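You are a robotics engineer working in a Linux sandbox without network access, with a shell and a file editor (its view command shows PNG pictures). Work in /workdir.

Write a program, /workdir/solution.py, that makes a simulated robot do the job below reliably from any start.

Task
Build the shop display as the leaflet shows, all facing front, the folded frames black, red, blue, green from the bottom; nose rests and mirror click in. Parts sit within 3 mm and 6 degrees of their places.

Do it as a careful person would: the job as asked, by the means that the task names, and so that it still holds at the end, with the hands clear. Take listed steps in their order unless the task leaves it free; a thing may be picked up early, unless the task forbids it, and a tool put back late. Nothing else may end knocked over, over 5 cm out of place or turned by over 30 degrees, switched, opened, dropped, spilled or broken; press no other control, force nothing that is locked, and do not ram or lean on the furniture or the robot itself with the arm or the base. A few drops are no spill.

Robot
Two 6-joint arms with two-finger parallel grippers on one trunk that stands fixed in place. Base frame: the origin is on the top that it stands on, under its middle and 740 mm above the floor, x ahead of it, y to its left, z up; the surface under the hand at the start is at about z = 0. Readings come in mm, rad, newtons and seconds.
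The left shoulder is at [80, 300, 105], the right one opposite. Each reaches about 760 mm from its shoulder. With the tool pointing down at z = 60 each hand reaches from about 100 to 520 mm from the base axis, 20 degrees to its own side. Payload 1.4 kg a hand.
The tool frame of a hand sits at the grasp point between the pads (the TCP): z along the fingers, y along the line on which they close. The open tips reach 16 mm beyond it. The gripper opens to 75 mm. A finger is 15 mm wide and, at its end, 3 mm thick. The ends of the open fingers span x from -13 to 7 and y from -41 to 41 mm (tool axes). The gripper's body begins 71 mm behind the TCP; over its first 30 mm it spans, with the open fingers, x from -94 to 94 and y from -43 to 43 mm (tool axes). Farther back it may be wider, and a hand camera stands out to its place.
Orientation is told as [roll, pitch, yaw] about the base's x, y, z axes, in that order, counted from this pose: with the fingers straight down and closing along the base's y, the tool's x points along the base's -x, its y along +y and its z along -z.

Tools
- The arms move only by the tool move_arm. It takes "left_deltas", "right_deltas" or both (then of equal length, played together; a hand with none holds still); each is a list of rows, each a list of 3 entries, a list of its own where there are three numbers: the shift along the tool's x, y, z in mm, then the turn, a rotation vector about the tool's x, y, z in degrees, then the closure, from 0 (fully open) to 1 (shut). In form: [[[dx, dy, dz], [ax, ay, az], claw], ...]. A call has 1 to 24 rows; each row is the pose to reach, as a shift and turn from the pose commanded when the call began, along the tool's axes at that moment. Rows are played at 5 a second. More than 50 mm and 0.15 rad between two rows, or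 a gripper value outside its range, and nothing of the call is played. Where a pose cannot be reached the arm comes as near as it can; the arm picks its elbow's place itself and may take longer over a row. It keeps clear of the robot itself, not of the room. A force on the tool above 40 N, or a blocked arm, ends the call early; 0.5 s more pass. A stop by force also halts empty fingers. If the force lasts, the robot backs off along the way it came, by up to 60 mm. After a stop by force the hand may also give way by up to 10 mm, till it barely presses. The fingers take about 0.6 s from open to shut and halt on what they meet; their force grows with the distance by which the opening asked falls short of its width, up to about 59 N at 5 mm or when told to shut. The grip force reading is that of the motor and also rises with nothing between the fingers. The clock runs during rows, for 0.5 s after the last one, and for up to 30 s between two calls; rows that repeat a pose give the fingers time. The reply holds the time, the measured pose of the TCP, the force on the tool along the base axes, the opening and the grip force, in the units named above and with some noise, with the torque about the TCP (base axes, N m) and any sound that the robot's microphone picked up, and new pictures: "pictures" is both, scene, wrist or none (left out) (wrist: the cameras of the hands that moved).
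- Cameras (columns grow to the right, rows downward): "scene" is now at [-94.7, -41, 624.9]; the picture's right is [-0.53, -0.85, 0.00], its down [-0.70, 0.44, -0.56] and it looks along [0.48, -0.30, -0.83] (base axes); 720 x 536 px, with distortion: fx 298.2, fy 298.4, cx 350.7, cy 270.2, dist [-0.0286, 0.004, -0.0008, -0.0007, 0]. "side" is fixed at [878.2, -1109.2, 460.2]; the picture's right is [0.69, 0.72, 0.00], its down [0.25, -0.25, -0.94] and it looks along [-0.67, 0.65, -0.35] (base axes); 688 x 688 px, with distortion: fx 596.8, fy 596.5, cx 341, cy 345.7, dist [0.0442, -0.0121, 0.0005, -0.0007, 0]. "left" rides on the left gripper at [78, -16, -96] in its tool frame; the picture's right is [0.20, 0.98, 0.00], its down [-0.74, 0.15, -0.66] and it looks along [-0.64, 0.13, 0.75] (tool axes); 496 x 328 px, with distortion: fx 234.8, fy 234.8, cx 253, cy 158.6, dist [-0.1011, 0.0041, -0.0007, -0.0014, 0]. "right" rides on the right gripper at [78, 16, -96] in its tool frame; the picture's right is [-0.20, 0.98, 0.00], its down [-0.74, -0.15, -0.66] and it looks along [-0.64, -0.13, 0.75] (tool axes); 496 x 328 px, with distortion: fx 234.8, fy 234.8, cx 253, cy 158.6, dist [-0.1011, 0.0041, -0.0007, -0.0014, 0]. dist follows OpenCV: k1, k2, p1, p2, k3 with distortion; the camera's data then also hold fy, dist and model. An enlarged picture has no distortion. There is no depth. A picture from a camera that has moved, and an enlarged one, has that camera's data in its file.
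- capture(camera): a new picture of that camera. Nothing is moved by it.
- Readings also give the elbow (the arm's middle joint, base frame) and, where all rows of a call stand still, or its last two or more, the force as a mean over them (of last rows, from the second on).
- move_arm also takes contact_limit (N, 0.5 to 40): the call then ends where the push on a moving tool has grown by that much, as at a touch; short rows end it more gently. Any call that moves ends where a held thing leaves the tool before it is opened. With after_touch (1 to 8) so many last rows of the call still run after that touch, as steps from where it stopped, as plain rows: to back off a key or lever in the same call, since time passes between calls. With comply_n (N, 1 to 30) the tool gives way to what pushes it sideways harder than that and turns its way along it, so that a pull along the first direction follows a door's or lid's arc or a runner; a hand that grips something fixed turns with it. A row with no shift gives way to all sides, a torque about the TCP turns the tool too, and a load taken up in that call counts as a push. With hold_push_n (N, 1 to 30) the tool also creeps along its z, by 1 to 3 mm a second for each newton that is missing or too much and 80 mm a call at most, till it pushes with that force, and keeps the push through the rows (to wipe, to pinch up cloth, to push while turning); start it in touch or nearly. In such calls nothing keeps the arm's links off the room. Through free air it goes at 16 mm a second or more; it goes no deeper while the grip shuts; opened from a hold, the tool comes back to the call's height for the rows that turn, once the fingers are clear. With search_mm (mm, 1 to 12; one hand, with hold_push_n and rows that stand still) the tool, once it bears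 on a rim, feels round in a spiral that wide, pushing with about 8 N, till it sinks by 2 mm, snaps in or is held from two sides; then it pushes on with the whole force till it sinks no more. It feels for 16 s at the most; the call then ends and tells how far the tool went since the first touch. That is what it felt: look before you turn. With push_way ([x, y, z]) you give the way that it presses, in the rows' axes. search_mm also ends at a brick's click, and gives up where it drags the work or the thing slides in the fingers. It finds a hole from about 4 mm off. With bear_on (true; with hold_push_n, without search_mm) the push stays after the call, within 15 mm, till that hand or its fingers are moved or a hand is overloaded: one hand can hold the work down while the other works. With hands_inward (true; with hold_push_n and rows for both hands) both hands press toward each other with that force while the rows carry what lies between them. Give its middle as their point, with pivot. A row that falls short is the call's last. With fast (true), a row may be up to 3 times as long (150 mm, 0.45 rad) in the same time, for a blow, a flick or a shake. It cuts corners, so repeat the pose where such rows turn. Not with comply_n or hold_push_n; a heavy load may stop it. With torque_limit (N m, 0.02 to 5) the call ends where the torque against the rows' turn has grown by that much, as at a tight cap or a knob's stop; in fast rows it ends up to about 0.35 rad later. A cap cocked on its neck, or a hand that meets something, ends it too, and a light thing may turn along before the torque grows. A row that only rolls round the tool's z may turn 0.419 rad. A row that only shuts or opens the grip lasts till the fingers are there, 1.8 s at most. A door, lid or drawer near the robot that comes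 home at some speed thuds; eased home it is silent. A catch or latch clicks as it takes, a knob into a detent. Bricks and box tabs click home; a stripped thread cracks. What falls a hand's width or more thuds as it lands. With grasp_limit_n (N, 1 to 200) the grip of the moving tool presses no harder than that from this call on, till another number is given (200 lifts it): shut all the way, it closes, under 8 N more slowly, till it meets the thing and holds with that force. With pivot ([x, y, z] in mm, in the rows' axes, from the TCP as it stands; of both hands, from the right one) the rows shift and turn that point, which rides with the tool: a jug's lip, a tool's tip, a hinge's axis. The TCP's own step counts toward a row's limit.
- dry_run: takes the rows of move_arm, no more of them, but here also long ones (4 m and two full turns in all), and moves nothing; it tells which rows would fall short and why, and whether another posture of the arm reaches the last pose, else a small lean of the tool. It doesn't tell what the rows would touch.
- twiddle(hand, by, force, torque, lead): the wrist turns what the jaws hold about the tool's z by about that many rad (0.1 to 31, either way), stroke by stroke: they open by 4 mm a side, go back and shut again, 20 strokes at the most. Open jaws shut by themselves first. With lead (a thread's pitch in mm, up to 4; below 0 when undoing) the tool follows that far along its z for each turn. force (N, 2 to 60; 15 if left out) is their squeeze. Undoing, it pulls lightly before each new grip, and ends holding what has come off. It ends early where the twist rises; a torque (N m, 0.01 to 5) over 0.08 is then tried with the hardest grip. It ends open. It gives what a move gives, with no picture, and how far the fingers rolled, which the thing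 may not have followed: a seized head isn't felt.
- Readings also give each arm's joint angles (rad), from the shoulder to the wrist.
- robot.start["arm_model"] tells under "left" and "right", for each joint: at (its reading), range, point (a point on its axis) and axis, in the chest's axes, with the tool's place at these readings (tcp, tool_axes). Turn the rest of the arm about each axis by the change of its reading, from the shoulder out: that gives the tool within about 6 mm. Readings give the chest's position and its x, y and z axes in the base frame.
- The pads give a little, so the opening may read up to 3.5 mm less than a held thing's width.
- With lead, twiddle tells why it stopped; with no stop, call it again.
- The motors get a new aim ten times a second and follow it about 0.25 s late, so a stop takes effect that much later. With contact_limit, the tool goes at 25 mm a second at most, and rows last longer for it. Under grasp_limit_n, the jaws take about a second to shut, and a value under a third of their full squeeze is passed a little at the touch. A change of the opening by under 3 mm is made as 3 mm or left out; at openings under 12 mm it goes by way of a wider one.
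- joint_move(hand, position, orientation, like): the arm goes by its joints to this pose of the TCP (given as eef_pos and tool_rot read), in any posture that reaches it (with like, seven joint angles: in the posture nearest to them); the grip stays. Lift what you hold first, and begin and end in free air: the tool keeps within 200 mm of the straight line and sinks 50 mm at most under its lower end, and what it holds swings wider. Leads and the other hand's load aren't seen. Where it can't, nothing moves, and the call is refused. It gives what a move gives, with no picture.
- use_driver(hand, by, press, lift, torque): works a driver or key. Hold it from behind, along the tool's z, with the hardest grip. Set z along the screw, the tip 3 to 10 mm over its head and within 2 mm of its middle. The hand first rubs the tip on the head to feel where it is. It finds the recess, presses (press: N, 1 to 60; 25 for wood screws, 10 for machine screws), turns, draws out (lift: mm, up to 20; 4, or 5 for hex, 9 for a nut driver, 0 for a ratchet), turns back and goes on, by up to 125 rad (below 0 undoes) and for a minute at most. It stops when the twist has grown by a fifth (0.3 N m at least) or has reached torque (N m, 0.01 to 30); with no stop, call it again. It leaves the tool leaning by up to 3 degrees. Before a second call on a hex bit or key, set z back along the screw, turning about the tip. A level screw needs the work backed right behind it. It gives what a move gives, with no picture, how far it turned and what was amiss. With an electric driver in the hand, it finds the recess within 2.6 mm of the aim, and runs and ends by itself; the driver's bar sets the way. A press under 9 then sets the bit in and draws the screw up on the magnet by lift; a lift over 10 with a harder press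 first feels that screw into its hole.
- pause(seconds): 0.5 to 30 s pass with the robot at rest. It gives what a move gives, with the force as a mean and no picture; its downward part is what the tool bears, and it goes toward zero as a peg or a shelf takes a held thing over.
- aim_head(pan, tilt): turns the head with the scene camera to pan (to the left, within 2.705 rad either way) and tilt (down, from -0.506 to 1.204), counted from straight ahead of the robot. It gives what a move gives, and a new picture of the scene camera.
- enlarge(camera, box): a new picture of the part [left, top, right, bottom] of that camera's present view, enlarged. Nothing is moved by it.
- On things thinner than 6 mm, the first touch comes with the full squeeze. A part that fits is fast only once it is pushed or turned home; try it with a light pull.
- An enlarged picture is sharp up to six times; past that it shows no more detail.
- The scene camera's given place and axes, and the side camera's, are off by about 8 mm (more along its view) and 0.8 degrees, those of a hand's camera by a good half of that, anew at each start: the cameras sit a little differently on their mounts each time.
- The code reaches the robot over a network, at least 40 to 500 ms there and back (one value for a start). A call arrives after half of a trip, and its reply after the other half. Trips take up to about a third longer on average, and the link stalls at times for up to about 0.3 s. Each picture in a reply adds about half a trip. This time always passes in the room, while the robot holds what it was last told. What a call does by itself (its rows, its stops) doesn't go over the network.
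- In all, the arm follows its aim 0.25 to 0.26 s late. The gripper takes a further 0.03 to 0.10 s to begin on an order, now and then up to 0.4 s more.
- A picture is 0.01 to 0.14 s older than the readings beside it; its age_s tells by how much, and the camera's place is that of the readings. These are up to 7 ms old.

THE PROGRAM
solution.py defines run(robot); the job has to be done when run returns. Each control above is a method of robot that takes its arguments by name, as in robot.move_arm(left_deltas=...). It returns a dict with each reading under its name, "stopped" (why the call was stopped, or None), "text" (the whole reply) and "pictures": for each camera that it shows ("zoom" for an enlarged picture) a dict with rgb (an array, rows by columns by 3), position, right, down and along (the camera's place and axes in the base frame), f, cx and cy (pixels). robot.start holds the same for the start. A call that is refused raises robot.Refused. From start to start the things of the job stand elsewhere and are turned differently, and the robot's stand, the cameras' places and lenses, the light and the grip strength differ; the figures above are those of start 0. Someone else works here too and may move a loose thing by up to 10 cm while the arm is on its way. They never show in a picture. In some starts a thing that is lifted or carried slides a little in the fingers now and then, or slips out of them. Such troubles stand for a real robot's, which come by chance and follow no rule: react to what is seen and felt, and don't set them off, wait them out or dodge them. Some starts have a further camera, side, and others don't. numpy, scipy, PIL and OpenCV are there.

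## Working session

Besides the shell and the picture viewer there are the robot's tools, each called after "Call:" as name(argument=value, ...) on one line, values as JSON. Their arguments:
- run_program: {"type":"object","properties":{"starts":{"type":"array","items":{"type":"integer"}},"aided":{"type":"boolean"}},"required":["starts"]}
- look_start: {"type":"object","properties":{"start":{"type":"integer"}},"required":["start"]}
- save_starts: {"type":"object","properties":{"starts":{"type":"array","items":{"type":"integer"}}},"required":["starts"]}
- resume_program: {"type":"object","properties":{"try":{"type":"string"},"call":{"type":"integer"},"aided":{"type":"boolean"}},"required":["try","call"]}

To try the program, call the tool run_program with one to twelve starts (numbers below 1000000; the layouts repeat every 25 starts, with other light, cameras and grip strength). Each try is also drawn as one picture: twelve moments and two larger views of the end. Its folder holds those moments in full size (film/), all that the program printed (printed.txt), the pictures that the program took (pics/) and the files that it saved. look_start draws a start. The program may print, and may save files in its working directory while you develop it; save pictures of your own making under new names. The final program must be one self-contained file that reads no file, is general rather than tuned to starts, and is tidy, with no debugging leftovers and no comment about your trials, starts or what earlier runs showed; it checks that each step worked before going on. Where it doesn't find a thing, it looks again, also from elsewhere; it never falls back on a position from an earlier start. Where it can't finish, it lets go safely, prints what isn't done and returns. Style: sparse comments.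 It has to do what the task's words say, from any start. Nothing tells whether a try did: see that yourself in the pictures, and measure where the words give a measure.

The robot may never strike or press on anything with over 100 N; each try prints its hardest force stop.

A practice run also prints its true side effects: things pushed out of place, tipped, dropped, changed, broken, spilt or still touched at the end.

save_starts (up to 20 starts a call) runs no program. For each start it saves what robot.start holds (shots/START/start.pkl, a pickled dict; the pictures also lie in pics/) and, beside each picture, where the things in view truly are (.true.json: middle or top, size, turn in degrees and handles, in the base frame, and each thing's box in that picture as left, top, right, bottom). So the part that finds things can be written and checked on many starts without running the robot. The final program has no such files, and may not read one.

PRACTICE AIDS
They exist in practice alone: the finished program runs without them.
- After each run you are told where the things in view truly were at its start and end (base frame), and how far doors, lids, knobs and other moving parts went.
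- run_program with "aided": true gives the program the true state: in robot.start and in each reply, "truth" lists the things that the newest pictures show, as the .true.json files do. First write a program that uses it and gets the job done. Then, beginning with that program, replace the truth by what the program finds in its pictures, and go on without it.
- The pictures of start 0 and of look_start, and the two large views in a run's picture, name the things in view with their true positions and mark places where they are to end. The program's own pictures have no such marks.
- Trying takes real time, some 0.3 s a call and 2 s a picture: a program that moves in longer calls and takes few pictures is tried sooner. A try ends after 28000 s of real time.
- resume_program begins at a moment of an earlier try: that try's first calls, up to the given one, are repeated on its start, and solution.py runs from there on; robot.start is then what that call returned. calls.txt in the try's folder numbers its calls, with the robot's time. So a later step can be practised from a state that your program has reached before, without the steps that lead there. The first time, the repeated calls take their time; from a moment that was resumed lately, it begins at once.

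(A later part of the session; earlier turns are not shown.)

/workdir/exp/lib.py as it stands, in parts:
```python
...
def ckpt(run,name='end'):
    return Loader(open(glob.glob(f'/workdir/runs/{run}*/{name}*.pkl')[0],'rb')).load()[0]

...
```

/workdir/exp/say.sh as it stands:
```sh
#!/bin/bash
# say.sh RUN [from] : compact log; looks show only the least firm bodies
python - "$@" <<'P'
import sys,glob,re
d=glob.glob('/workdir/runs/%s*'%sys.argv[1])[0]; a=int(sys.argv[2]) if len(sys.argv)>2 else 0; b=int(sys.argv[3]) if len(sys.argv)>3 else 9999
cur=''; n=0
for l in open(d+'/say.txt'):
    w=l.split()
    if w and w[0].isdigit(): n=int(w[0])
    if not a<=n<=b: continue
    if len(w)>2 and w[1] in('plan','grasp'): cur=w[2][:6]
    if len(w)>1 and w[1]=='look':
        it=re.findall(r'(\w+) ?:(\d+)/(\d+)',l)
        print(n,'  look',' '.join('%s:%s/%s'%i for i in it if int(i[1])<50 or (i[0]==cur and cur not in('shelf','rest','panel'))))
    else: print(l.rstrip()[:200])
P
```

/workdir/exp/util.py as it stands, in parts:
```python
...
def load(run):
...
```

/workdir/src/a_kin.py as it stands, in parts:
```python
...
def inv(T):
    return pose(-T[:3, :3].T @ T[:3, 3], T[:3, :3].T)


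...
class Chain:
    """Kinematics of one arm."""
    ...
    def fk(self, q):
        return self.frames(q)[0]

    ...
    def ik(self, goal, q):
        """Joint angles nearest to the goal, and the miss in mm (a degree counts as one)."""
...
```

```bash
cd /workdir/exp; cat > s18.py <<'E'
from lib import *
np.set_printoptions(precision=3,suppress=True,linewidth=200)
d=glob.glob('/workdir/runs/038_start18')[0]
L=[]
for f in sorted(glob.glob(d+'/log.pkl*')): L+=load(f)
for e in L:
    if e['name']=='aims' and 805<=e['n']<=845 and e['kw']['side']=='left':
        k=e['kw']; r=[x['r'] for x in L if x['n']==e['n'] and 'left_eef_pos' in x['r']][-1]
        print(e['n'],k['by'],'q',k['q'],'aim-q',(k['aims'][-1]-k['q']-k['sag'])*1000, r['left_wrist_force'], r['left_wrist_torque'])
job=ckpt('038_start18','ckpt_19'); print(job.left.chain.low, job.left.chain.high)
E
python s18.py
```

```text
806 follow q [ 1.345  0.466  1.114  0.365  1.323 -0.11 ] aim-q [  8.844 -10.262  10.583 -11.903   5.637   5.494] [-0.1, 1.2, -2.2] [0.02, 0.0, 0.0]
807 settle q [ 1.341  0.481  1.1    0.379  1.321 -0.112] aim-q [  3.328 -15.089  14.386 -13.804   1.716   1.635] [-0.6, -1.5, 0.1] [0.01, 0.0, -0.02]
811 slide q [ 1.351  0.439  1.199  0.294  1.33  -0.099] aim-q [ 10.138 -20.549  10.542 -15.233   8.012  15.854] [1.2, -5.1, 2.0] [0.07, -0.02, 0.0]
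812 trim q [ 1.346  0.439  1.2    0.293  1.323 -0.091] aim-q [  4.1    -0.813  -1.055   7.662 -11.709  11.699] [-0.7, 0.2, -1.5] [-0.01, -0.07, 0.04]
813 trim q [ 1.344  0.439  1.2    0.293  1.307 -0.084] aim-q [ 2.13   0.137  0.015  2.987 -5.083 12.635] [0.1, -0.9, -0.7] [0.03, -0.08, 0.01]
814 trim q [ 1.343  0.439  1.2    0.293  1.309 -0.077] aim-q [ 1.648  0.218 -0.151 -1.082 11.268 10.771] [-0.6, 0.4, -0.3] [0.04, 0.0, -0.06]
815 trim q [ 1.342  0.439  1.201  0.291  1.299 -0.075] aim-q [ 0.957 -0.028 -0.633 -4.001 -2.214 11.383] [-0.7, 0.2, -1.1] [0.04, -0.06, 0.02]
816 trim q [ 1.34   0.439  1.199  0.291  1.3   -0.075] aim-q [ 1.458 25.463  9.227  0.122 14.824  0.309] [0.7, 0.1, 1.2] [0.03, 0.02, 0.0]
817 trim q [ 1.339  0.447  1.178  0.297  1.299 -0.075] aim-q [ 1.304 20.428 26.459 -6.096  1.067 14.403] [-1.3, 0.9, 0.3] [-0.03, -0.02, 0.05]
818 trim q [ 1.337  0.446  1.189  0.302  1.297 -0.065] aim-q [ 1.832  0.483 12.708 -4.234  1.447 11.497] [0.2, -2.4, 1.4] [0.01, -0.05, 0.01]
819 trim q [ 1.336  0.446  1.189  0.302  1.298 -0.066] aim-q [  1.342   0.287   0.583  -9.09  -10.749   1.15 ] [-0.9, 0.7, -1.2] [0.0, -0.03, 0.03]
820 trim q [ 1.335  0.446  1.189  0.3    1.29  -0.058] aim-q [  0.483  -0.051  -0.474 -11.537  -6.497   8.641] [-0.5, -0.1, 0.0] [0.04, -0.03, 0.04]
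824 trim q [ 1.334  0.446  1.188  0.302  1.293 -0.066] aim-q [  1.114  -0.15    0.66  -16.083  16.797 -11.095] [-1.0, 2.7, -2.9] [0.02, 0.06, -0.01]
825 trim q [ 1.334  0.447  1.188  0.301  1.295 -0.065] aim-q [  0.353  -0.535   0.838 -18.909  14.058  10.844] [-0.2, 3.2, -2.3] [0.02, -0.06, -0.08]
826 trim q [ 1.332  0.448  1.188  0.3    1.293 -0.063] aim-q [  1.825  18.961  -0.552 -20.275   1.707  12.294] [-0.7, 2.8, -1.0] [0.06, -0.03, 0.01]
827 trim q [ 1.33   0.448  1.176  0.302  1.288 -0.061] aim-q [ 1.618  0.536 19.679 -2.232 -5.319 12.304] [0.3, -1.2, 1.1] [0.01, -0.09, 0.01]
828 trim q [ 1.33   0.45   1.176  0.304  1.288 -0.054] aim-q [ 0.013 21.455  0.196 -2.186  0.341 12.122] [-0.9, 2.8, -1.9] [-0.02, -0.03, 0.04]
832 trim q [ 1.329  0.45   1.176  0.304  1.288 -0.054] aim-q [  1.651  22.778  -0.174  -0.189   0.222 -11.718] [-1.6, 3.3, -1.1] [-0.02, 0.04, 0.0]
833 trim q [ 1.328  0.456  1.176  0.302  1.285 -0.054] aim-q [  0.495  17.504   0.151 -15.689  -7.978  -0.472] [-1.8, 4.8, -2.6] [0.04, 0.01, 0.02]
834 trim q [ 1.328  0.456  1.175  0.304  1.281 -0.052] aim-q [ 0.498 16.145  1.256 -1.987 -5.71  11.837] [-1.6, 4.4, -1.9] [-0.02, -0.08, 0.06]
835 trim q [ 1.327  0.46   1.174  0.309  1.283 -0.054] aim-q [ 0.822 11.012  0.483 -4.272 -2.177  1.499] [-0.9, 5.2, -4.4] [-0.02, -0.05, 0.01]
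836 trim q [ 1.326  0.455  1.173  0.309  1.283 -0.054] aim-q [  1.01   13.673   1.879 -20.557 -10.739   0.12 ] [-0.7, 2.5, -1.6] [0.03, -0.01, 0.03]
837 trim q [ 1.332  0.456  1.17   0.311  1.299 -0.065] aim-q [ 12.067  -0.806   2.968  -2.631  14.455 -14.267] [-0.3, 1.4, -2.0] [0.05, 0.0, -0.01]
838 trim q [ 1.328  0.461  1.168  0.309  1.293 -0.061] aim-q [  4.024   7.733   1.541   2.189 -10.92   12.   ] [-1.7, 4.0, -2.0] [0.02, -0.06, -0.01]
839 trim q [ 1.325  0.46   1.169  0.309  1.276 -0.052] aim-q [ 2.739  8.245 -0.542  0.297 -3.519 12.345] [-0.3, 3.3, 0.0] [0.0, -0.04, 0.07]
840 trim q [ 1.324  0.457  1.168  0.309  1.276 -0.045] aim-q [ 1.082  9.491  0.588  0.023 -0.484 10.66 ] [-0.7, 1.9, -1.9] [-0.02, -0.06, -0.03]
841 dip q [ 1.322  0.457  1.169  0.309  1.276 -0.045] aim-q [ 2.44  20.326 -0.859  0.051  0.445  0.011] [-0.3, 1.6, -1.7] [0.02, -0.05, 0.01]
842 dip q [ 1.32   0.462  1.168  0.309  1.276 -0.047] aim-q [ 1.397 20.165  0.542 -0.006  0.213  1.457] [-1.1, 3.8, -1.3] [-0.01, -0.04, 0.0]
843 dip q [ 1.32   0.462  1.168  0.309  1.276 -0.047] aim-q [ 0.281 25.023 -0.038  0.045  0.013  0.071] [-0.9, 2.7, -0.3] [-0.04, 0.0, 0.02]
844 dip q [ 1.319  0.46   1.166  0.312  1.276 -0.047] aim-q [  0.883 -25.813   2.628  -3.075   0.03    0.527] [-0.7, 1.1, -3.0] [-0.06, 0.0, 0.02]
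845 dip q [ 1.318  0.46   1.164  0.312  1.276 -0.047] aim-q [  0.715 -30.862   1.755  -0.499  -0.008  -0.184] [-0.8, 0.8, -2.6] [-0.04, -0.02, -0.02]
806 follow q [ 1.345  0.466  1.114  0.365  1.323 -0.11 ] aim-q [  8.844 -10.262  10.583 -11.903   5.637   5.494] [-0.1, 1.2, -2.2] [0.02, 0.0, 0.0]
807 settle q [ 1.341  0.481  1.1    0.379  1.321 -0.112] aim-q [  3.328 -15.089  14.386 -13.804   1.716   1.635] [-0.6, -1.5, 0.1] [0.01, 0.0, -0.02]
811 slide q [ 1.351  0.439  1.199  0.294  1.33  -0.099] aim-q [ 10.138 -20.549  10.542 -15.233   8.012  15.854] [1.2, -5.1, 2.0] [0.07, -0.02, 0.0]
812 trim q [ 1.346  0.439  1.2    0.293  1.323 -0.091] aim-q [  4.1    -0.813  -1.055   7.662 -11.709  11.699] [-0.7, 0.2, -1.5] [-0.01, -0.07, 0.04]
813 trim q [ 1.344  0.439  1.2    0.293  1.307 -0.084] aim-q [ 2.13   0.137  0.015  2.987 -5.083 12.635] [0.1, -0.9, -0.7] [0.03, -0.08, 0.01]
814 trim q [ 1.343  0.439  1.2    0.293  1.309 -0.077] aim-q [ 1.648  0.218 -0.151 -1.082 11.268 10.771] [-0.6, 0.4, -0.3] [0.04, 0.0, -0.06]
815 trim q [ 1.342  0.439  1.201  0.291  1.299 -0.075] aim-q [ 0.957 -0.028 -0.633 -4.001 -2.214 11.383] [-0.7, 0.2, -1.1] [0.04, -0.06, 0.02]
816 trim q [ 1.34   0.439  1.199  0.291  1.3   -0.075] aim-q [ 1.458 25.463  9.227  0.122 14.824  0.309] [0.7, 0.1, 1.2] [0.03, 0.02, 0.0]
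817 trim q [ 1.339  0.447  1.178  0.297  1.299 -0.075] aim-q [ 1.304 20.428 26.459 -6.096  1.067 14.403] [-1.3, 0.9, 0.3] [-0.03, -0.02, 0.05]
818 trim q [ 1.337  0.446  1.189  0.302  1.297 -0.065] aim-q [ 1.832  0.483 12.708 -4.234  1.447 11.497] [0.2, -2.4, 1.4] [0.01, -0.05, 0.01]
819 trim q [ 1.336  0.446  1.189  0.302  1.298 -0.066] aim-q [  1.342   0.287   0.583  -9.09  -10.749   1.15 ] [-0.9, 0.7, -1.2] [0.0, -0.03, 0.03]
820 trim q [ 1.335  0.446  1.189  0.3    1.29  -0.058] aim-q [  0.483  -0.051  -0.474 -11.537  -6.497   8.641] [-0.5, -0.1, 0.0] [0.04, -0.03, 0.04]
824 trim q [ 1.334  0.446  1.188  0.302  1.293 -0.066] aim-q [  1.114  -0.15    0.66  -16.083  16.797 -11.095] [-1.0, 2.7, -2.9] [0.02, 0.06, -0.01]
825 trim q [ 1.334  0.447  1.188  0.301  1.295 -0.065] aim-q [  0.353  -0.535   0.838 -18.909  14.058  10.844] [-0.2, 3.2, -2.3] [0.02, -0.06, -0.08]
826 trim q [ 1.332  0.448  1.188  0.3    1.293 -0.063] aim-q [  1.825  18.961  -0.552 -20.275   1.707  12.294] [-0.7, 2.8, -1.0] [0.06, -0.03, 0.01]
827 trim q [ 1.33   0.448  1.176  0.302  1.288 -0.061] aim-q [ 1.618  0.536 19.679 -2.232 -5.319 12.304] [0.3, -1.2, 1.1] [0.01, -0.09, 0.01]
828 trim q [ 1.33   0.45   1.176  0.304  1.288 -0.054] aim-q [ 0.013 21.455  0.196 -2.186  0.341 12.122] [-0.9, 2.8, -1.9] [-0.02, -0.03, 0.04]
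832 trim q [ 1.329  0.45   1.176  0.304  1.288 -0.054] aim-q [  1.651  22.778  -0.174  -0.189   0.222 -11.718] [-1.6, 3.3, -1.1] [-0.02, 0.04, 0.0]
833 trim q [ 1.328  0.456  1.176  0.302  1.285 -0.054] aim-q [  0.495  17.504   0.151 -15.689  -7.978  -0.472] [-1.8, 4.8, -2.6] [0.04, 0.01, 0.02]
834 trim q [ 1.328  0.456  1.175  0.304  1.281 -0.052] aim-q [ 0.498 16.145  1.256 -1.987 -5.71  11.837] [-1.6, 4.4, -1.9] [-0.02, -0.08, 0.06]
835 trim q [ 1.327  0.46   1.174  0.309  1.283 -0.054] aim-q [ 0.822 11.012  0.483 -4.272 -2.177  1.499] [-0.9, 5.2, -4.4] [-0.02, -0.05, 0.01]
836 trim q [ 1.326  0.455  1.173  0.309  1.283 -0.054] aim-q [  1.01   13.673   1.879 -20.557 -10.739   0.12 ] [-0.7, 2.5, -1.6] [0.03, -0.01, 0.03]
837 trim q [ 1.332  0.456  1.17   0.311  1.299 -0.065] aim-q [ 12.067  -0.806   2.968  -2.631  14.455 -14.267] [-0.3, 1.4, -2.0] [0.05, 0.0, -0.01]
838 trim q [ 1.328  0.461  1.168  0.309  1.293 -0.061] aim-q [  4.024   7.733   1.541   2.189 -10.92   12.   ] [-1.7, 4.0, -2.0] [0.02, -0.06, -0.01]
839 trim q [ 1.325  0.46   1.169  0.309  1.276 -0.052] aim-q [ 2.739  8.245 -0.542  0.297 -3.519 12.345] [-0.3, 3.3, 0.0] [0.0, -0.04, 0.07]
840 trim q [ 1.324  0.457  1.168  0.309  1.276 -0.045] aim-q [ 1.082  9.491  0.588  0.023 -0.484 10.66 ] [-0.7, 1.9, -1.9] [-0.02, -0.06, -0.03]
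841 dip q [ 1.322  0.457  1.169  0.309  1.276 -0.045] aim-q [ 2.44  20.326 -0.859  0.051  0.445  0.011] [-0.3, 1.6, -1.7] [0.02, -0.05, 0.01]
842 dip q [ 1.32   0.462  1.168  0.309  1.276 -0.047] aim-q [ 1.397 20.165  0.542 -0.006  0.213  1.457] [-1.1, 3.8, -1.3] [-0.01, -0.04, 0.0]
843 dip q [ 1.32   0.462  1.168  0.309  1.276 -0.047] aim-q [ 0.281 25.023 -0.038  0.045  0.013  0.071] [-0.9, 2.7, -0.3] [-0.04, 0.0, 0.02]
844 dip q [ 1.319  0.46   1.166  0.312  1.276 -0.047] aim-q [  0.883 -25.813   2.628  -3.075   0.03    0.527] [-0.7, 1.1, -3.0] [-0.06, 0.0, 0.02]
845 dip q [ 1.318  0.46   1.164  0.312  1.276 -0.047] aim-q [  0.715 -30.862   1.755  -0.499  -0.008  -0.184] [-0.8, 0.8, -2.6] [-0.04, -0.02, -0.02]
[-2.    -1.3    0.55  -1.     0.65  -2.059] [2.    2.    2.55  1.536 2.5   2.059]
```

```bash
cd /workdir/exp; cat > s18.py <<'E'
from lib import *
np.set_printoptions(precision=3,suppress=True,linewidth=200)
d=glob.glob('/workdir/runs/038_start18')[0]
L=[]
for f in sorted(glob.glob(d+'/log.pkl*')): L+=load(f)
done=set()
for e in L:
    if e['name']=='joint_move': print(e['n'],'joint_move',e['kw']['hand'])
    if e['name']=='aims' and e['n'] not in done and (e['n']<=812 or e['n']>995 and e['n']<1030) and e['kw']['side']=='left':
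        done.add(e['n'])
        k=e['kw']; r=[x['r'] for x in L if x['n']==e['n'] and 'left_eef_pos' in x['r']][-1]
        print(e['n'],k['by'],'q',k['q'],'aim-q',np.round((k['aims'][-1]-k['q'])*1000),'sag',np.round(k['sag']*1000), r['left_wrist_force'], r['text'][:0])
print([x['r']['text'] for x in L if x['n']==806 and 'text' in x['r']][0])
E
python s18.py
```

```text
4 joint_move left
5 follow q [ 0.583  0.249  1.438  1.449  1.568 -0.114] aim-q [ 3. -3.  1. -3.  3.  1.] sag [0. 0. 0. 0. 0. 0.] [0.0, -0.5, 0.3] 
6 settle q [ 0.581  0.25   1.444  1.447  1.569 -0.117] aim-q [ 1. -1. -6.  2. -1.  3.] sag [0. 0. 0. 0. 0. 0.] [0.0, -0.5, -1.0] 
8 follow q [ 0.85   0.255  1.422  1.11   1.223 -0.777] aim-q [-1. -1. -3. -3. -5. -6.] sag [ 1. -0. -4.  1. -1.  2.] [-2.0, 1.3, -1.3] 
9 settle q [ 0.855  0.255  1.425  1.11   1.223 -0.775] aim-q [-4.  0. -7.  2. -0. -1.] sag [ 1. -0. -4.  1. -1.  2.] [0.3, -1.0, 0.2] 
11 follow q [-0.396  0.004  1.496  1.401  1.569  0.002] aim-q [-6. -4. -2.  0.  0. -1.] sag [-2. -0. -6.  2. -0.  0.] [0.2, 0.7, -0.6] 
12 joint_move right
513 joint_move right
515 joint_move right
546 joint_move right
548 joint_move right
569 joint_move right
574 joint_move right
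576 joint_move right
578 joint_move right
787 grip q [-0.396  0.001  1.495  1.404  1.571  0.009] aim-q [-4. -0. -6.  2. -1. -2.] sag [-2. -0. -6.  2. -0.  0.] [0.0, -0.2, -0.5] 
789 follow q [ 0.52  -0.449  2.358  0.185  0.81  -0.405] aim-q [-2. -9.  7. -6. -8. -9.] sag [-2. -0. -6.  2. -0.  0.] [-0.3, -0.5, 0.5] 
790 settle q [ 0.524 -0.446  2.353  0.183  0.817 -0.396] aim-q [-6. -3. -0.  4. -7. -9.] sag [-2. -0. -6.  2. -0.  0.] [-0.6, 0.7, -1.6] 
794 slide q [ 0.578 -0.391  2.371  0.094  0.85  -0.377] aim-q [  6.   0.  24. -20.   9.   5.] sag [-4. -2. -3.  3. -5. -5.] [0.2, 1.8, 2.5] 
798 slide q [ 0.64  -0.323  2.381 -0.009  0.902 -0.337] aim-q [  6.   5.  14. -16.   9.   5.] sag [-4. -2. -3.  3. -5. -5.] [0.0, 0.7, 1.3] 
799 trim q [ 0.643 -0.323  2.381 -0.024  0.902 -0.335] aim-q [  4.  -2.  -2.  -8.  -4. -21.] sag [-4. -2. -3.  3. -5. -5.] [-0.1, 0.9, 0.6] 
800 grip q [ 0.642 -0.324  2.38  -0.023  0.901 -0.335] aim-q [-3. -2. -2.  2. -4. -5.] sag [-4. -2. -3.  3. -5. -5.] [-0.2, 0.4, 0.3] 
806 follow q [ 1.345  0.466  1.114  0.365  1.323 -0.11 ] aim-q [  5. -12.   8.  -9.   1.   0.] sag [-4. -2. -3.  3. -5. -5.] [-0.1, 1.2, -2.2] 
807 settle q [ 1.341  0.481  1.1    0.379  1.321 -0.112] aim-q [ -1. -17.  12. -11.  -3.  -3.] sag [-4. -2. -3.  3. -5. -5.] [-0.6, -1.5, 0.1] 
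811 slide q [ 1.351  0.439  1.199  0.294  1.33  -0.099] aim-q [  8. -32.  17. -21.   4.  12.] sag [ -2. -11.   6.  -6.  -4.  -4.] [1.2, -5.1, 2.0] 
812 trim q [ 1.346  0.439  1.2    0.293  1.323 -0.091] aim-q [  2. -12.   5.   2. -15.   8.] sag [ -2. -11.   6.  -6.  -4.  -4.] [-0.7, 0.2, -1.5] 
996 slide q [ 1.307  0.356  1.375  0.227  1.253 -0.077] aim-q [ -4. -33.  30.  13.  -9. -13.] sag [ -2. -11.   6.  -6.  -4.  -4.] [0.3, -4.6, 0.3] 
1000 follow q [ 1.107 -1.108  2.232  0.987  1.299 -0.476] aim-q [-10.  -5.   4.  -9.  -6. -12.] sag [ -2. -11.   6.  -6.  -4.  -4.] [0.9, -0.3, 1.7] 
1001 settle q [ 1.126 -1.121  2.242  0.98   1.307 -0.475] aim-q [-21.   2.  -4.   1. -12.  -5.] sag [ -2. -11.   6.  -6.  -4.  -4.] [2.4, -0.2, -0.9] 
1005 slide q [ 1.173 -1.072  2.298  0.884  1.353 -0.438] aim-q [ 12.   4.  13. -10.  20.  12.] sag [-13.  -3.  -0.  -1.  -9.  -5.] [0.2, 0.4, 1.5] 
1009 slide q [ 1.247 -1.019  2.353  0.775  1.422 -0.394] aim-q [ -5.  -1.  22. -16.  -2.  -0.] sag [-13.  -3.  -0.  -1.  -9.  -5.] [1.2, 1.5, 0.6] 
1010 trim q [ 1.237 -1.005  2.353  0.775  1.408 -0.4  ] aim-q [ -4.  -1.   0.  -1. -11. -13.] sag [-13.  -3.  -0.  -1.  -9.  -5.] [-1.7, 1.5, -0.9] 
1011 trim q [ 1.229 -1.005  2.353  0.766  1.401 -0.398] aim-q [ -5.  -4.  -0.  22. -13.  -7.] sag [-13.  -3.  -0.  -1.  -9.  -5.] [-1.1, -0.2, -0.6] 
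1012 trim q [ 1.22  -1.017  2.354  0.766  1.398 -0.396] aim-q [ 8.  5. -1. 26. -6. -6.] sag [-13.  -3.  -0.  -1.  -9.  -5.] [0.4, 0.3, -1.6] 
1013 trim q [ 1.223 -1.005  2.353  0.771  1.393 -0.396] aim-q [ 7. -7.  0. 24. -3. -5.] sag [-13.  -3.  -0.  -1.  -9.  -5.] [1.3, 0.8, -1.3] 
1014 trim q [ 1.213 -1.014  2.353  0.773  1.388 -0.397] aim-q [15. -1.  0. 24. -4. -4.] sag [-13.  -3.  -0.  -1.  -9.  -5.] [0.0, 0.9, -0.7] 
1015 trim q [ 1.223 -1.014  2.352  0.78   1.374 -0.407] aim-q [  7.  -4.   0.  20.   5. -17.] sag [-13.  -3.  -0.  -1.  -9.  -5.] [1.0, -0.3, -0.9] 
1016 trim q [ 1.213 -1.014  2.351  0.779  1.391 -0.412] aim-q [ -3.  -3.   1. -16.  -3. -16.] sag [-13.  -3.  -0.  -1.  -9.  -5.] [0.4, 0.4, 0.4] 
1017 trim q [ 1.232 -1.023  2.352  0.777  1.386 -0.41 ] aim-q [  2.  11.  -1.   1.  -4. -21.] sag [-13.  -3.  -0.  -1.  -9.  -5.] [-0.5, 0.7, -0.3] 
1018 trim q [ 1.21  -1.01   2.352  0.778  1.377 -0.414] aim-q [ 9.  0. -0. -3. 21. 12.] sag [-13.  -3.  -0.  -1.  -9.  -5.] [0.0, 0.6, -0.6] 
1019 grip q [ 1.204 -1.011  2.353  0.777  1.379 -0.412] aim-q [ -8.  -2.  -1.  -0. -10.  -7.] sag [-13.  -3.  -0.  -1.  -9.  -5.] [-0.5, 0.4, 0.2] 
1020 slide q [ 1.201 -0.972  2.275  0.826  1.378 -0.411] aim-q [-10.  -1. -21.  17.  -8.  -5.] sag [-13.  -3.  -0.  -1.  -9.  -5.] [-0.7, 0.5, -3.0] 
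1024 follow q [ 1.34   0.356  1.299  0.45   1.489 -0.347] aim-q [  3.  -4.  -5. -10.   4.  -3.] sag [-13.  -3.  -0.  -1.  -9.  -5.] [-0.2, 1.2, -2.0] 
1025 settle q [ 1.325  0.366  1.282  0.459  1.478 -0.349] aim-q [  3. -14.  17. -10.   3.  -3.] sag [-13.  -3.  -0.  -1.  -9.  -5.] [0.8, -3.3, 0.8] 
1029 slide q [ 1.351  0.344  1.353  0.401  1.494 -0.342] aim-q [  8. -37.  31. -36.  15.   9.] sag [-4. -9. 10. -6. -2. -3.] [1.3, -5.0, 0.8] 
513 joint_move right
515 joint_move right
546 joint_move right
548 joint_move right
569 joint_move right
574 joint_move right
576 joint_move right
578 joint_move right
clock: 1540.4
left_eef_pos: [156.7, -281.4, 271.2]
left_tool_rot: [0.037, -1.207, -1.65]
left_wrist_force: [-0.1, 1.2, -2.2]
left_wrist_torque: [0.02, 0.0, 0.0]
left_opening: 3.2
left_gripper_force: 52.9
left_joint angles: [1.344, 0.466, 0.0, 1.114, 0.365, 1.323, -0.11]
left_elbow: [91.0, 165.1, 341.2]
right_eef_pos: [207.1, -529.4, 202.8]
right_tool_rot: [0.004, -0.244, -0.996]
right_wrist_force: [0.1, -0.2, 0.7]
right_wrist_torque: [-0.01, 0.04, -0.03]
right_opening: 20.0
right_gripper_force: 0.0
right_joint angles: [-1.002, -0.01, 0.0, 1.508, 1.4, 1.566, -0.005]
right_elbow: [69.0, -315.0, 368.9]
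left joints allow a turn about the tool's z of: [1.92, -2.094]
chest position: [0.1, -0.0, 104.9]
chest axes: [[1.0, 0.0, 0.0], [0.0, 1.0, 0.0], [0.0, 0.0, 1.0]]
head pan, tilt: [-0.449, 1.047]
stops so far: 4, the hardest at 44 N
```

```bash
cd /workdir/exp; cat > s18b.py <<'E'
from lib import *
np.set_printoptions(precision=3,suppress=True,linewidth=200)
for d in sorted(glob.glob('/workdir/runs/038_*')):
    done=set(); out=[]; R=[]
    for f in sorted(glob.glob(d+'/log.pkl*')):
      try: L=load(f)
      except Exception as x: print('bad',f); continue
      for e in L:
        if e['name']=='aims' and e['n'] not in done and e['kw']['by']=='settle':
            done.add(e['n']); k=e['kw']; v=np.round((k['aims'][-1]-k['q'])*1000).astype(int)
            if k['side']=='left': out.append(' '.join(map(str,v)))
            else: R.append(v)
      del L
    R=np.array(R)
    print(d[-7:],' | '.join(out[2:]), '  R max',np.abs(R).max(0))
E
python s18b.py
```

```text
start12 -1 2 -3 -4 -5 2 | 0 2 -14 4 -4 1 | 12 1 -3 -3 3 3 | 0 -5 -8 -6 -1 -1   R max [ 4  7 11 10  6  5]
start13 -1 -1 -4 -3 -1 1 | 0 0 -17 -7 -8 -1 | 6 0 -7 3 7 6 | -1 3 -22 0 -1 -1   R max [ 6 10 15 14  5  5]
start14 1 -4 -2 0 -2 3 | -2 -5 -9 -1 -4 -1 | 14 1 -5 0 12 6 | 0 -9 0 -11 0 -2   R max [ 6  8 20 12  7  7]
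start15 1 -2 -3 -5 -2 4 | 1 -9 -4 -4 -4 1 | 8 2 -5 -4 13 12 | 2 -2 -17 -1 -1 -1   R max [ 5  9 15 10  5  4]
start16 0 -1 -3 -2 0 1 | 0 -5 -3 -3 -3 0 | 2 2 -5 0 2 0 | -2 -2 -10 -4 -3 -1   R max [ 4  7 16 12  6  4]
start17 -3 -2 0 -3 -4 0 | 0 -7 -6 -12 -2 -1 | -9 2 -1 -5 -10 -4 | -1 -10 1 -10 -1 -1   R max [ 6  8 11 13  4  5]
start18 -6 -3 0 4 -7 -9 | -1 -17 12 -11 -3 -3 | -21 2 -4 1 -12 -5 | 3 -14 17 -10 3 -3   R max [ 7 11 33 16  6  8]
start19 -2 5 -11 4 -4 1 | 2 -2 -12 -10 -6 1 | 2 3 -9 0 1 2 | -1 -6 -9 -3 -3 -1   R max [13 11 33 17  7 13]
start20 -2 3 -8 0 -5 -4 | 0 2 -20 1 -3 -2 | 10 3 -4 2 2 5 | 3 -8 -2 -9 0 0   R max [ 5 12 15 14  8  4]
start21    R max [ 2  2 11  4  2  4]
start22 -1 -7 -2 -3 -3 1 | -1 -5 -6 -3 -4 0   R max [ 2  9  9 13  4  3]
start23 0 -1 -7 4 0 1 | 0 -12 0 -13 -2 1 | 8 4 -5 -4 10 11 | -2 -6 -12 -5 -1 0   R max [ 7 21 25 17  6  6]
```

```bash
cd /workdir/exp; cat > s18c.py <<'E'
from lib import *
np.set_printoptions(precision=3,suppress=True,linewidth=200)
for d in sorted(glob.glob('/workdir/runs/038_*')):
    done=set(); S=[]; last=None; jm=[]
    for f in sorted(glob.glob(d+'/log.pkl*')):
      L=load(f)
      for e in L:
        if e['name']=='start': ch=Chain(e['r']['arm_model']['left'],np.array(e['r']['chest position']))
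        if e['name']=='joint_move': jm.append((e['n'],e['kw']['hand'][0]))
        if e['name']=='aims' and e['n'] not in done and e['kw']['side']=='left':
            done.add(e['n']); k=e['kw']
            if e['n']<14: last=k
            elif k['by']=='settle': S.append(k)
      del L
    if len(S)<3: continue
    E=ch.fk(last['q'])@inv(ch.fk(last['aims'][-1]))
    print(d[-7:],jm[:12])
    for k in S[1:3]:
        a=k['aims'][-1]; q=ch.ik(E@ch.fk(a),a)[0]
        print('    obs',np.round((a-k['q'])*1000),'pred',np.round((a-q)*1000))
E
python s18c.py
```

```text
start12 [(4, 'l'), (12, 'r'), (471, 'r'), (731, 'l'), (471, 'r'), (731, 'l')]
    obs [ -0.   2. -14.   4.  -4.   1.] pred [-7. 10. -6.  2.  4. -5.]
    obs [12.  1. -3. -3.  3.  3.] pred [12.  7.  2. -6. 21.  4.]
start13 [(4, 'l'), (12, 'r'), (423, 'r'), (423, 'r')]
    obs [ -0.   0. -17.  -7.  -8.  -1.] pred [-4.  0.  7. -3.  6. -8.]
    obs [ 6. -0. -7.  3.  7.  6.] pred [ 9. -3.  5. -5. 18.  2.]
start14 [(4, 'l'), (12, 'r'), (723, 'l'), (723, 'l')]
    obs [-2. -5. -9. -1. -4. -1.] pred [-2.  5. -4.  1.  4. -5.]
    obs [14.  1. -5. -0. 12.  6.] pred [18.  2.  2. -5. 22.  6.]
start15 [(4, 'l'), (12, 'r')]
    obs [ 1. -9. -4. -4. -4.  1.] pred [-0.  4. -5.  3.  5. -7.]
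    obs [ 8.  2. -5. -4. 13. 12.] pred [21. -0.  1. -7. 24.  7.]
start16 [(4, 'l'), (12, 'r')]
    obs [ 0. -5. -3. -3. -3.  0.] pred [-7.  9. -6.  1.  3. -8.]
    obs [ 2.  2. -5.  0.  2.  0.] pred [-3.  5.  4. -8.  8. -6.]
start17 [(4, 'l'), (12, 'r'), (464, 'r'), (464, 'r')]
    obs [  0.  -7.  -6. -12.  -2.  -1.] pred [-5.  5. -3.  2.  2. -5.]
    obs [ -9.   2.  -1.  -5. -10.  -4.] pred [-0.  4.  0. -3.  6. -2.]
start18 [(4, 'l'), (12, 'r'), (513, 'r'), (515, 'r'), (546, 'r'), (548, 'r'), (569, 'r'), (574, 'r'), (576, 'r'), (578, 'r'), (513, 'r'), (515, 'r')]
    obs [ -1. -17.  12. -11.  -3.  -3.] pred [-2. -1.  4. -0.  4. -4.]
    obs [-21.   2.  -4.   1. -12.  -5.] pred [17. -2.  0.  0. 21.  6.]
start19 [(4, 'l'), (12, 'r'), (737, 'l'), (737, 'l')]
    obs [  2.  -2. -12. -10.  -6.   1.] pred [-4. -0.  8. -5.  2. -6.]
    obs [ 2.  3. -9. -0.  1.  2.] pred [-8. -1.  6. -2. -0. -8.]
start20 [(4, 'l'), (12, 'r'), (487, 'r'), (489, 'r'), (487, 'r'), (489, 'r')]
    obs [  0.   2. -20.   1.  -3.  -2.] pred [-2.  5. -0. -1.  4. -8.]
    obs [10.  3. -4.  2.  2.  5.] pred [ 8.  1.  5. -8. 14. -1.]
start23 [(4, 'l'), (12, 'r'), (451, 'r'), (451, 'r')]
    obs [ -0. -12.  -0. -13.  -2.   1.] pred [ -2.  -2.  13. -10.   5.  -5.]
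    obs [ 8.  4. -5. -4. 10. 11.] pred [ 22. -10.  12.  -9.  26.   9.]
```

```bash
cd /workdir/exp; cat > s18d.py <<'E'
from lib import *
np.set_printoptions(precision=2,suppress=True,linewidth=200)
P={'left':[], 'right':[]}; N=Counter()
for d in sorted(glob.glob('/workdir/runs/038_*')):
    done=set(); prev=None
    for f in sorted(glob.glob(d+'/log.pkl*')):
      L=load(f)
      for e in L:
        if e['name']=='aims' and e['n'] not in done:
            done.add(e['n']); k=e['kw']; N[k['by']]+=1
            if k['by']=='trim':
                un=np.abs(k['aims'][0]-k['aims'][-1])<1e-9
                dl=np.where(un,(k['q']-(k['aims'][-1]-k['sag']))*1000,np.nan)
                if prev is not None: P[k['side']].append([prev,dl])
                prev=dl
            elif k['by'] in('follow','settle'): prev=None
      del L
print(N)
for s,p in P.items():
    p=np.array(p); print(s,len(p))
    for j in range(6):
        ok=~np.isnan(p[:,:,j]).any(1); a,b=p[ok,0,j],p[ok,1,j]
        print(j,ok.sum(),'mean %.2f rms %.2f slope %.2f'%(b.mean(),np.sqrt((b**2).mean()),(a@b)/(a@a)), np.percentile(np.abs(b),[50,90,99]))
E
python s18d.py
```

```text
Counter({'trim': 1639, 'slide': 1131, 'grip': 650, 'follow': 548, 'settle': 454, 'dip': 380, 'push': 193, 'tug': 46})
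left 359
0 324 mean -0.16 rms 1.87 slope 0.37 [0.66 2.38 8.33]
1 99 mean -0.06 rms 0.52 slope -0.02 [0.25 0.91 1.49]
2 197 mean -0.44 rms 1.38 slope 0.19 [0.55 1.78 5.2 ]
3 128 mean 0.25 rms 2.85 slope 0.19 [0.44 2.34 9.78]
4 84 mean -0.36 rms 1.99 slope 0.70 [0.44 1.94 6.89]
5 59 mean 0.01 rms 0.83 slope 0.11 [0.2  1.54 2.33]
right 913
0 749 mean 0.12 rms 1.25 slope 0.12 [0.75 2.04 3.58]
1 396 mean -0.24 rms 1.01 slope 0.13 [0.39 1.35 3.5 ]
2 401 mean -0.38 rms 1.00 slope 0.26 [0.41 1.47 3.22]
3 373 mean 0.05 rms 1.66 slope 0.32 [0.51 1.71 8.52]
4 182 mean -0.03 rms 0.95 slope 0.02 [0.36 1.46 2.87]
5 150 mean 0.08 rms 0.68 slope -0.08 [0.3  1.26 2.04]
```

```bash
cd /workdir; exp/say.sh 038_start18 495 600 | grep -v look; echo; exp/say.sh 038_start17 450 492 | grep -v look; echo; exp/say.sh 038_start20 470 519 | grep -v look; grep -h "press.*snap" runs/03[78]*/say.txt | awk '{print $3}' | sort -n | uniq -c
```

```text
507 hover 0 [0. 0.] [0.2 -0.1 0.4 | 0.1 0.0 -0.0] [0.31 0.25 0.26]
508 dipped [ 0.31  0.38 -2.33] [-0.8 -0.2 -0.4]
509 lowered [-0.1 -0.4 1.4 | -0.2 -0.3 -0.1] [ 1.1 -0.3  3.2]
510 press 14 [ 228.23 -356.37  150.63] [ 0.3 -1.4  0.5]
511 press 20 [ 228.02 -356.19  150.59] [ 0.3 -1.4  1.3]
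512 press 24 [ 227.81 -356.68  150.73] [-0.9  1.1 -1.4]
514 press 24 [ 227.82 -356.64  150.74] [-0.8  0.5 -1.4]
522 seated rest [-0.1 -0.2 1.4 | -0.1 0.2 0.4] 1.00
522 note tamp
538 press 14 [ 232.66 -357.61  166.51] [ 0.2 -0.1  0. ]
539 press 20 [ 232.62 -357.5   166.02] [0.5 0.4 1.6]
540 press 26 [ 232.34 -357.83  166.32] [-0.9  0.  -0.5]
541 press 32 [ 232.21 -357.86  166.  ] [0.7 0.7 3. ]
542 press 38 [ 232.1  -357.86  165.87] [ 1.  -0.5  2.7]
543 press 44 [ 231.94 -358.14  165.83] [1.2 1.2 2.6]
544 press 50 [ 232.12 -357.87  165.85] [ 1.2 -0.3  2.2]
545 press 56 [ 231.64 -358.3   165.31] [0.1 1.1 6.3]
547 press 56 [ 231.94 -358.36  165.57] [0.  0.3 5.7]
550 note tamp
566 press 14 [ 234.35 -357.98  168.83] [-0.3  0.1 -0.1]
567 press 20 [ 232.27 -358.44  166.07] [-0.6  0.6  0.3]
568 press 26 [ 232.16 -358.79  165.84] [0.2 1.1 3.2]
570 press 32 [ 231.98 -358.63  165.8 ] [0.1 0.5 1.8]
571 press 38 [ 231.9  -358.53  165.61] [1.6 0.2 3.5]
572 press 44 [ 231.84 -358.36  165.73] [1.3 0.1 2.7]
573 press 50 [ 231.24 -358.49  165.22] [-1.2  1.   5.6]
575 press 56 [ 231.4  -358.58  165.35] [-0.4  1.   4.9]
577 press 56 [ 231.28 -358.52  165.27] [-0.1  0.9  6.2]
580 note tamp
595 press 14 [ 234.72 -357.37  167.2 ] [-1.3 -0.4 -1.9]
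596 press 20 [ 234.52 -357.5   166.41] [ 0.3 -0.5  1.9]
597 press 26 [ 234.67 -357.75  166.57] [-0.4  0.6 -0.2]
598 press 32 [ 234.66 -357.89  165.22] [-1.2  0.7 -0.1] snap
600 == 12 expect black red blue green
600 == 13 install plate 0

456 hover 0 [0. 0.] [-0.2 0.0 0.2 | -0.2 0.9 -0.1] [0.33 0.25 0.27]
457 dipped [-0.27 -0.34 -2.39] [-1.1  1.2 -0.8]
458 lowered [-0.2 -0.1 1.7 | -0.2 -0.2 0.0] [ 0.1 -0.1  2.5]
459 press 14 [ 229.49 -354.23  152.6 ] [1.2 1.1 0.8]
460 press 20 [ 229.15 -354.26  152.42] [-1.5  0.1 -0.3]
461 press 26 [ 229.23 -354.07  152.46] [-0.5  0.7  1.7]
462 press 32 [ 229.18 -353.79  152.37] [-0.5 -0.5  0.9]
463 press 32 [ 229.17 -353.78  152.38] [-1.1 -0.2  0.4]
471 seated rest [0.1 -0.4 1.2 | 0.0 0.2 -0.3] 1.00
471 note tamp
488 press 14 [ 237.56 -353.95  166.93] [-0.5  0.1  1.6]
489 press 20 [ 237.31 -354.33  168.06] [-0.3  0.1 -0.6]
490 press 26 [ 235.38 -353.43  167.56] [0.6 0.4 2.4] snap
492 == 12 expect black red blue green
492 == 13 install plate 0

480 hover 0 [0. 0.] [-0.4 -0.1 0.3 | -0.0 0.5 -0.5] [0.38 0.32 0.34]
481 dipped [ 0.79 -0.2  -3.11] [-0.8 -0.8 -1.6]
482 lowered [0.2 -0.4 1.6 | -0.3 -0.6 -0.3] [1.5 0.7 3.2]
483 press 14 [ 228.58 -340.78  151.41] [0.2 0.1 0.3]
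484 press 20 [ 228.48 -340.81  151.36] [-0.3 -0.2  1. ]
485 press 26 [ 228.28 -340.62  151.45] [ 0.2 -0.4  0.5]
486 press 32 [ 228.18 -340.66  151.41] [-1.1  0.2  1.2]
488 press 32 [ 228.31 -340.3   151.49] [-0.9 -0.1  0.7]
496 seated rest [-0.1 -0.1 1.3 | 0.0 0.1 -0.4] 1.00
496 note tamp
514 press 14 [ 234.88 -340.99  166.96] [0.6 0.  0.4]
515 press 20 [ 235.26 -341.01  166.71] [-0.4  0.6  0.9]
516 press 26 [ 235.08 -340.91  166.48] [-0.8  0.9  0.5]
517 press 32 [ 235.21 -341.06  165.43] [-0.4 -0.2  0.7] snap
519 == 12 expect black red blue green
519 == 13 install plate 0
     16 20
     26 26
     17 32
      1 34
      1 36
      4 38
```

```bash
cd /workdir; ls runs/038_start18/look_05*; cat exp/lk.py; cd exp; python lk.py 038_start18 533 561 591
```

```text
runs/038_start18/look_0507.jpg
runs/038_start18/look_0522.jpg
runs/038_start18/look_0529.jpg
runs/038_start18/look_0535.jpg
runs/038_start18/look_0557.jpg
runs/038_start18/look_0563.jpg
runs/038_start18/look_0587.jpg
runs/038_start18/look_0592.jpg
import cv2,numpy as np,sys,glob
d=glob.glob(f'/workdir/runs/{sys.argv[1]}*')[0]
ims=[cv2.imread(f'{d}/look_{int(n):04d}.jpg') for n in sys.argv[2:]]
w=max(i.shape[1] for i in ims)
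cv2.imwrite('/workdir/tmp/m.png',np.vstack([cv2.copyMakeBorder(i,0,0,0,w-i.shape[1],0) for i in ims]))[ WARN:0@0.012] global loadsave.cpp:275 findDecoder imread_('/workdir/runs/038_start18/look_0533.jpg'): can't open/read file: check file path/integrity
[ WARN:0@0.012] global loadsave.cpp:275 findDecoder imread_('/workdir/runs/038_start18/look_0561.jpg'): can't open/read file: check file path/integrity
[ WARN:0@0.012] global loadsave.cpp:275 findDecoder imread_('/workdir/runs/038_start18/look_0591.jpg'): can't open/read file: check file path/integrity
Traceback (most recent call last):
  File "/workdir/exp/lk.py", line 4, in <module>
    w=max(i.shape[1] for i in ims)
  File "/workdir/exp/lk.py", line 4, in <genexpr>
    w=max(i.shape[1] for i in ims)
          ^^^^^^^
AttributeError: 'NoneType' object has no attribute 'shape'
```

```bash
cd /workdir/exp; python lk.py 038_start18 535 563 592; python - <<'E'
import cv2
im=cv2.imread('/workdir/tmp/m.png'); print(im.shape)
w=im.shape[1]
import numpy as np
out=np.hstack([im[:,:645],im[:,-726:]]); cv2.imwrite('/workdir/tmp/m.png',out)
E
```

```text
(1440, 2099, 3)
```

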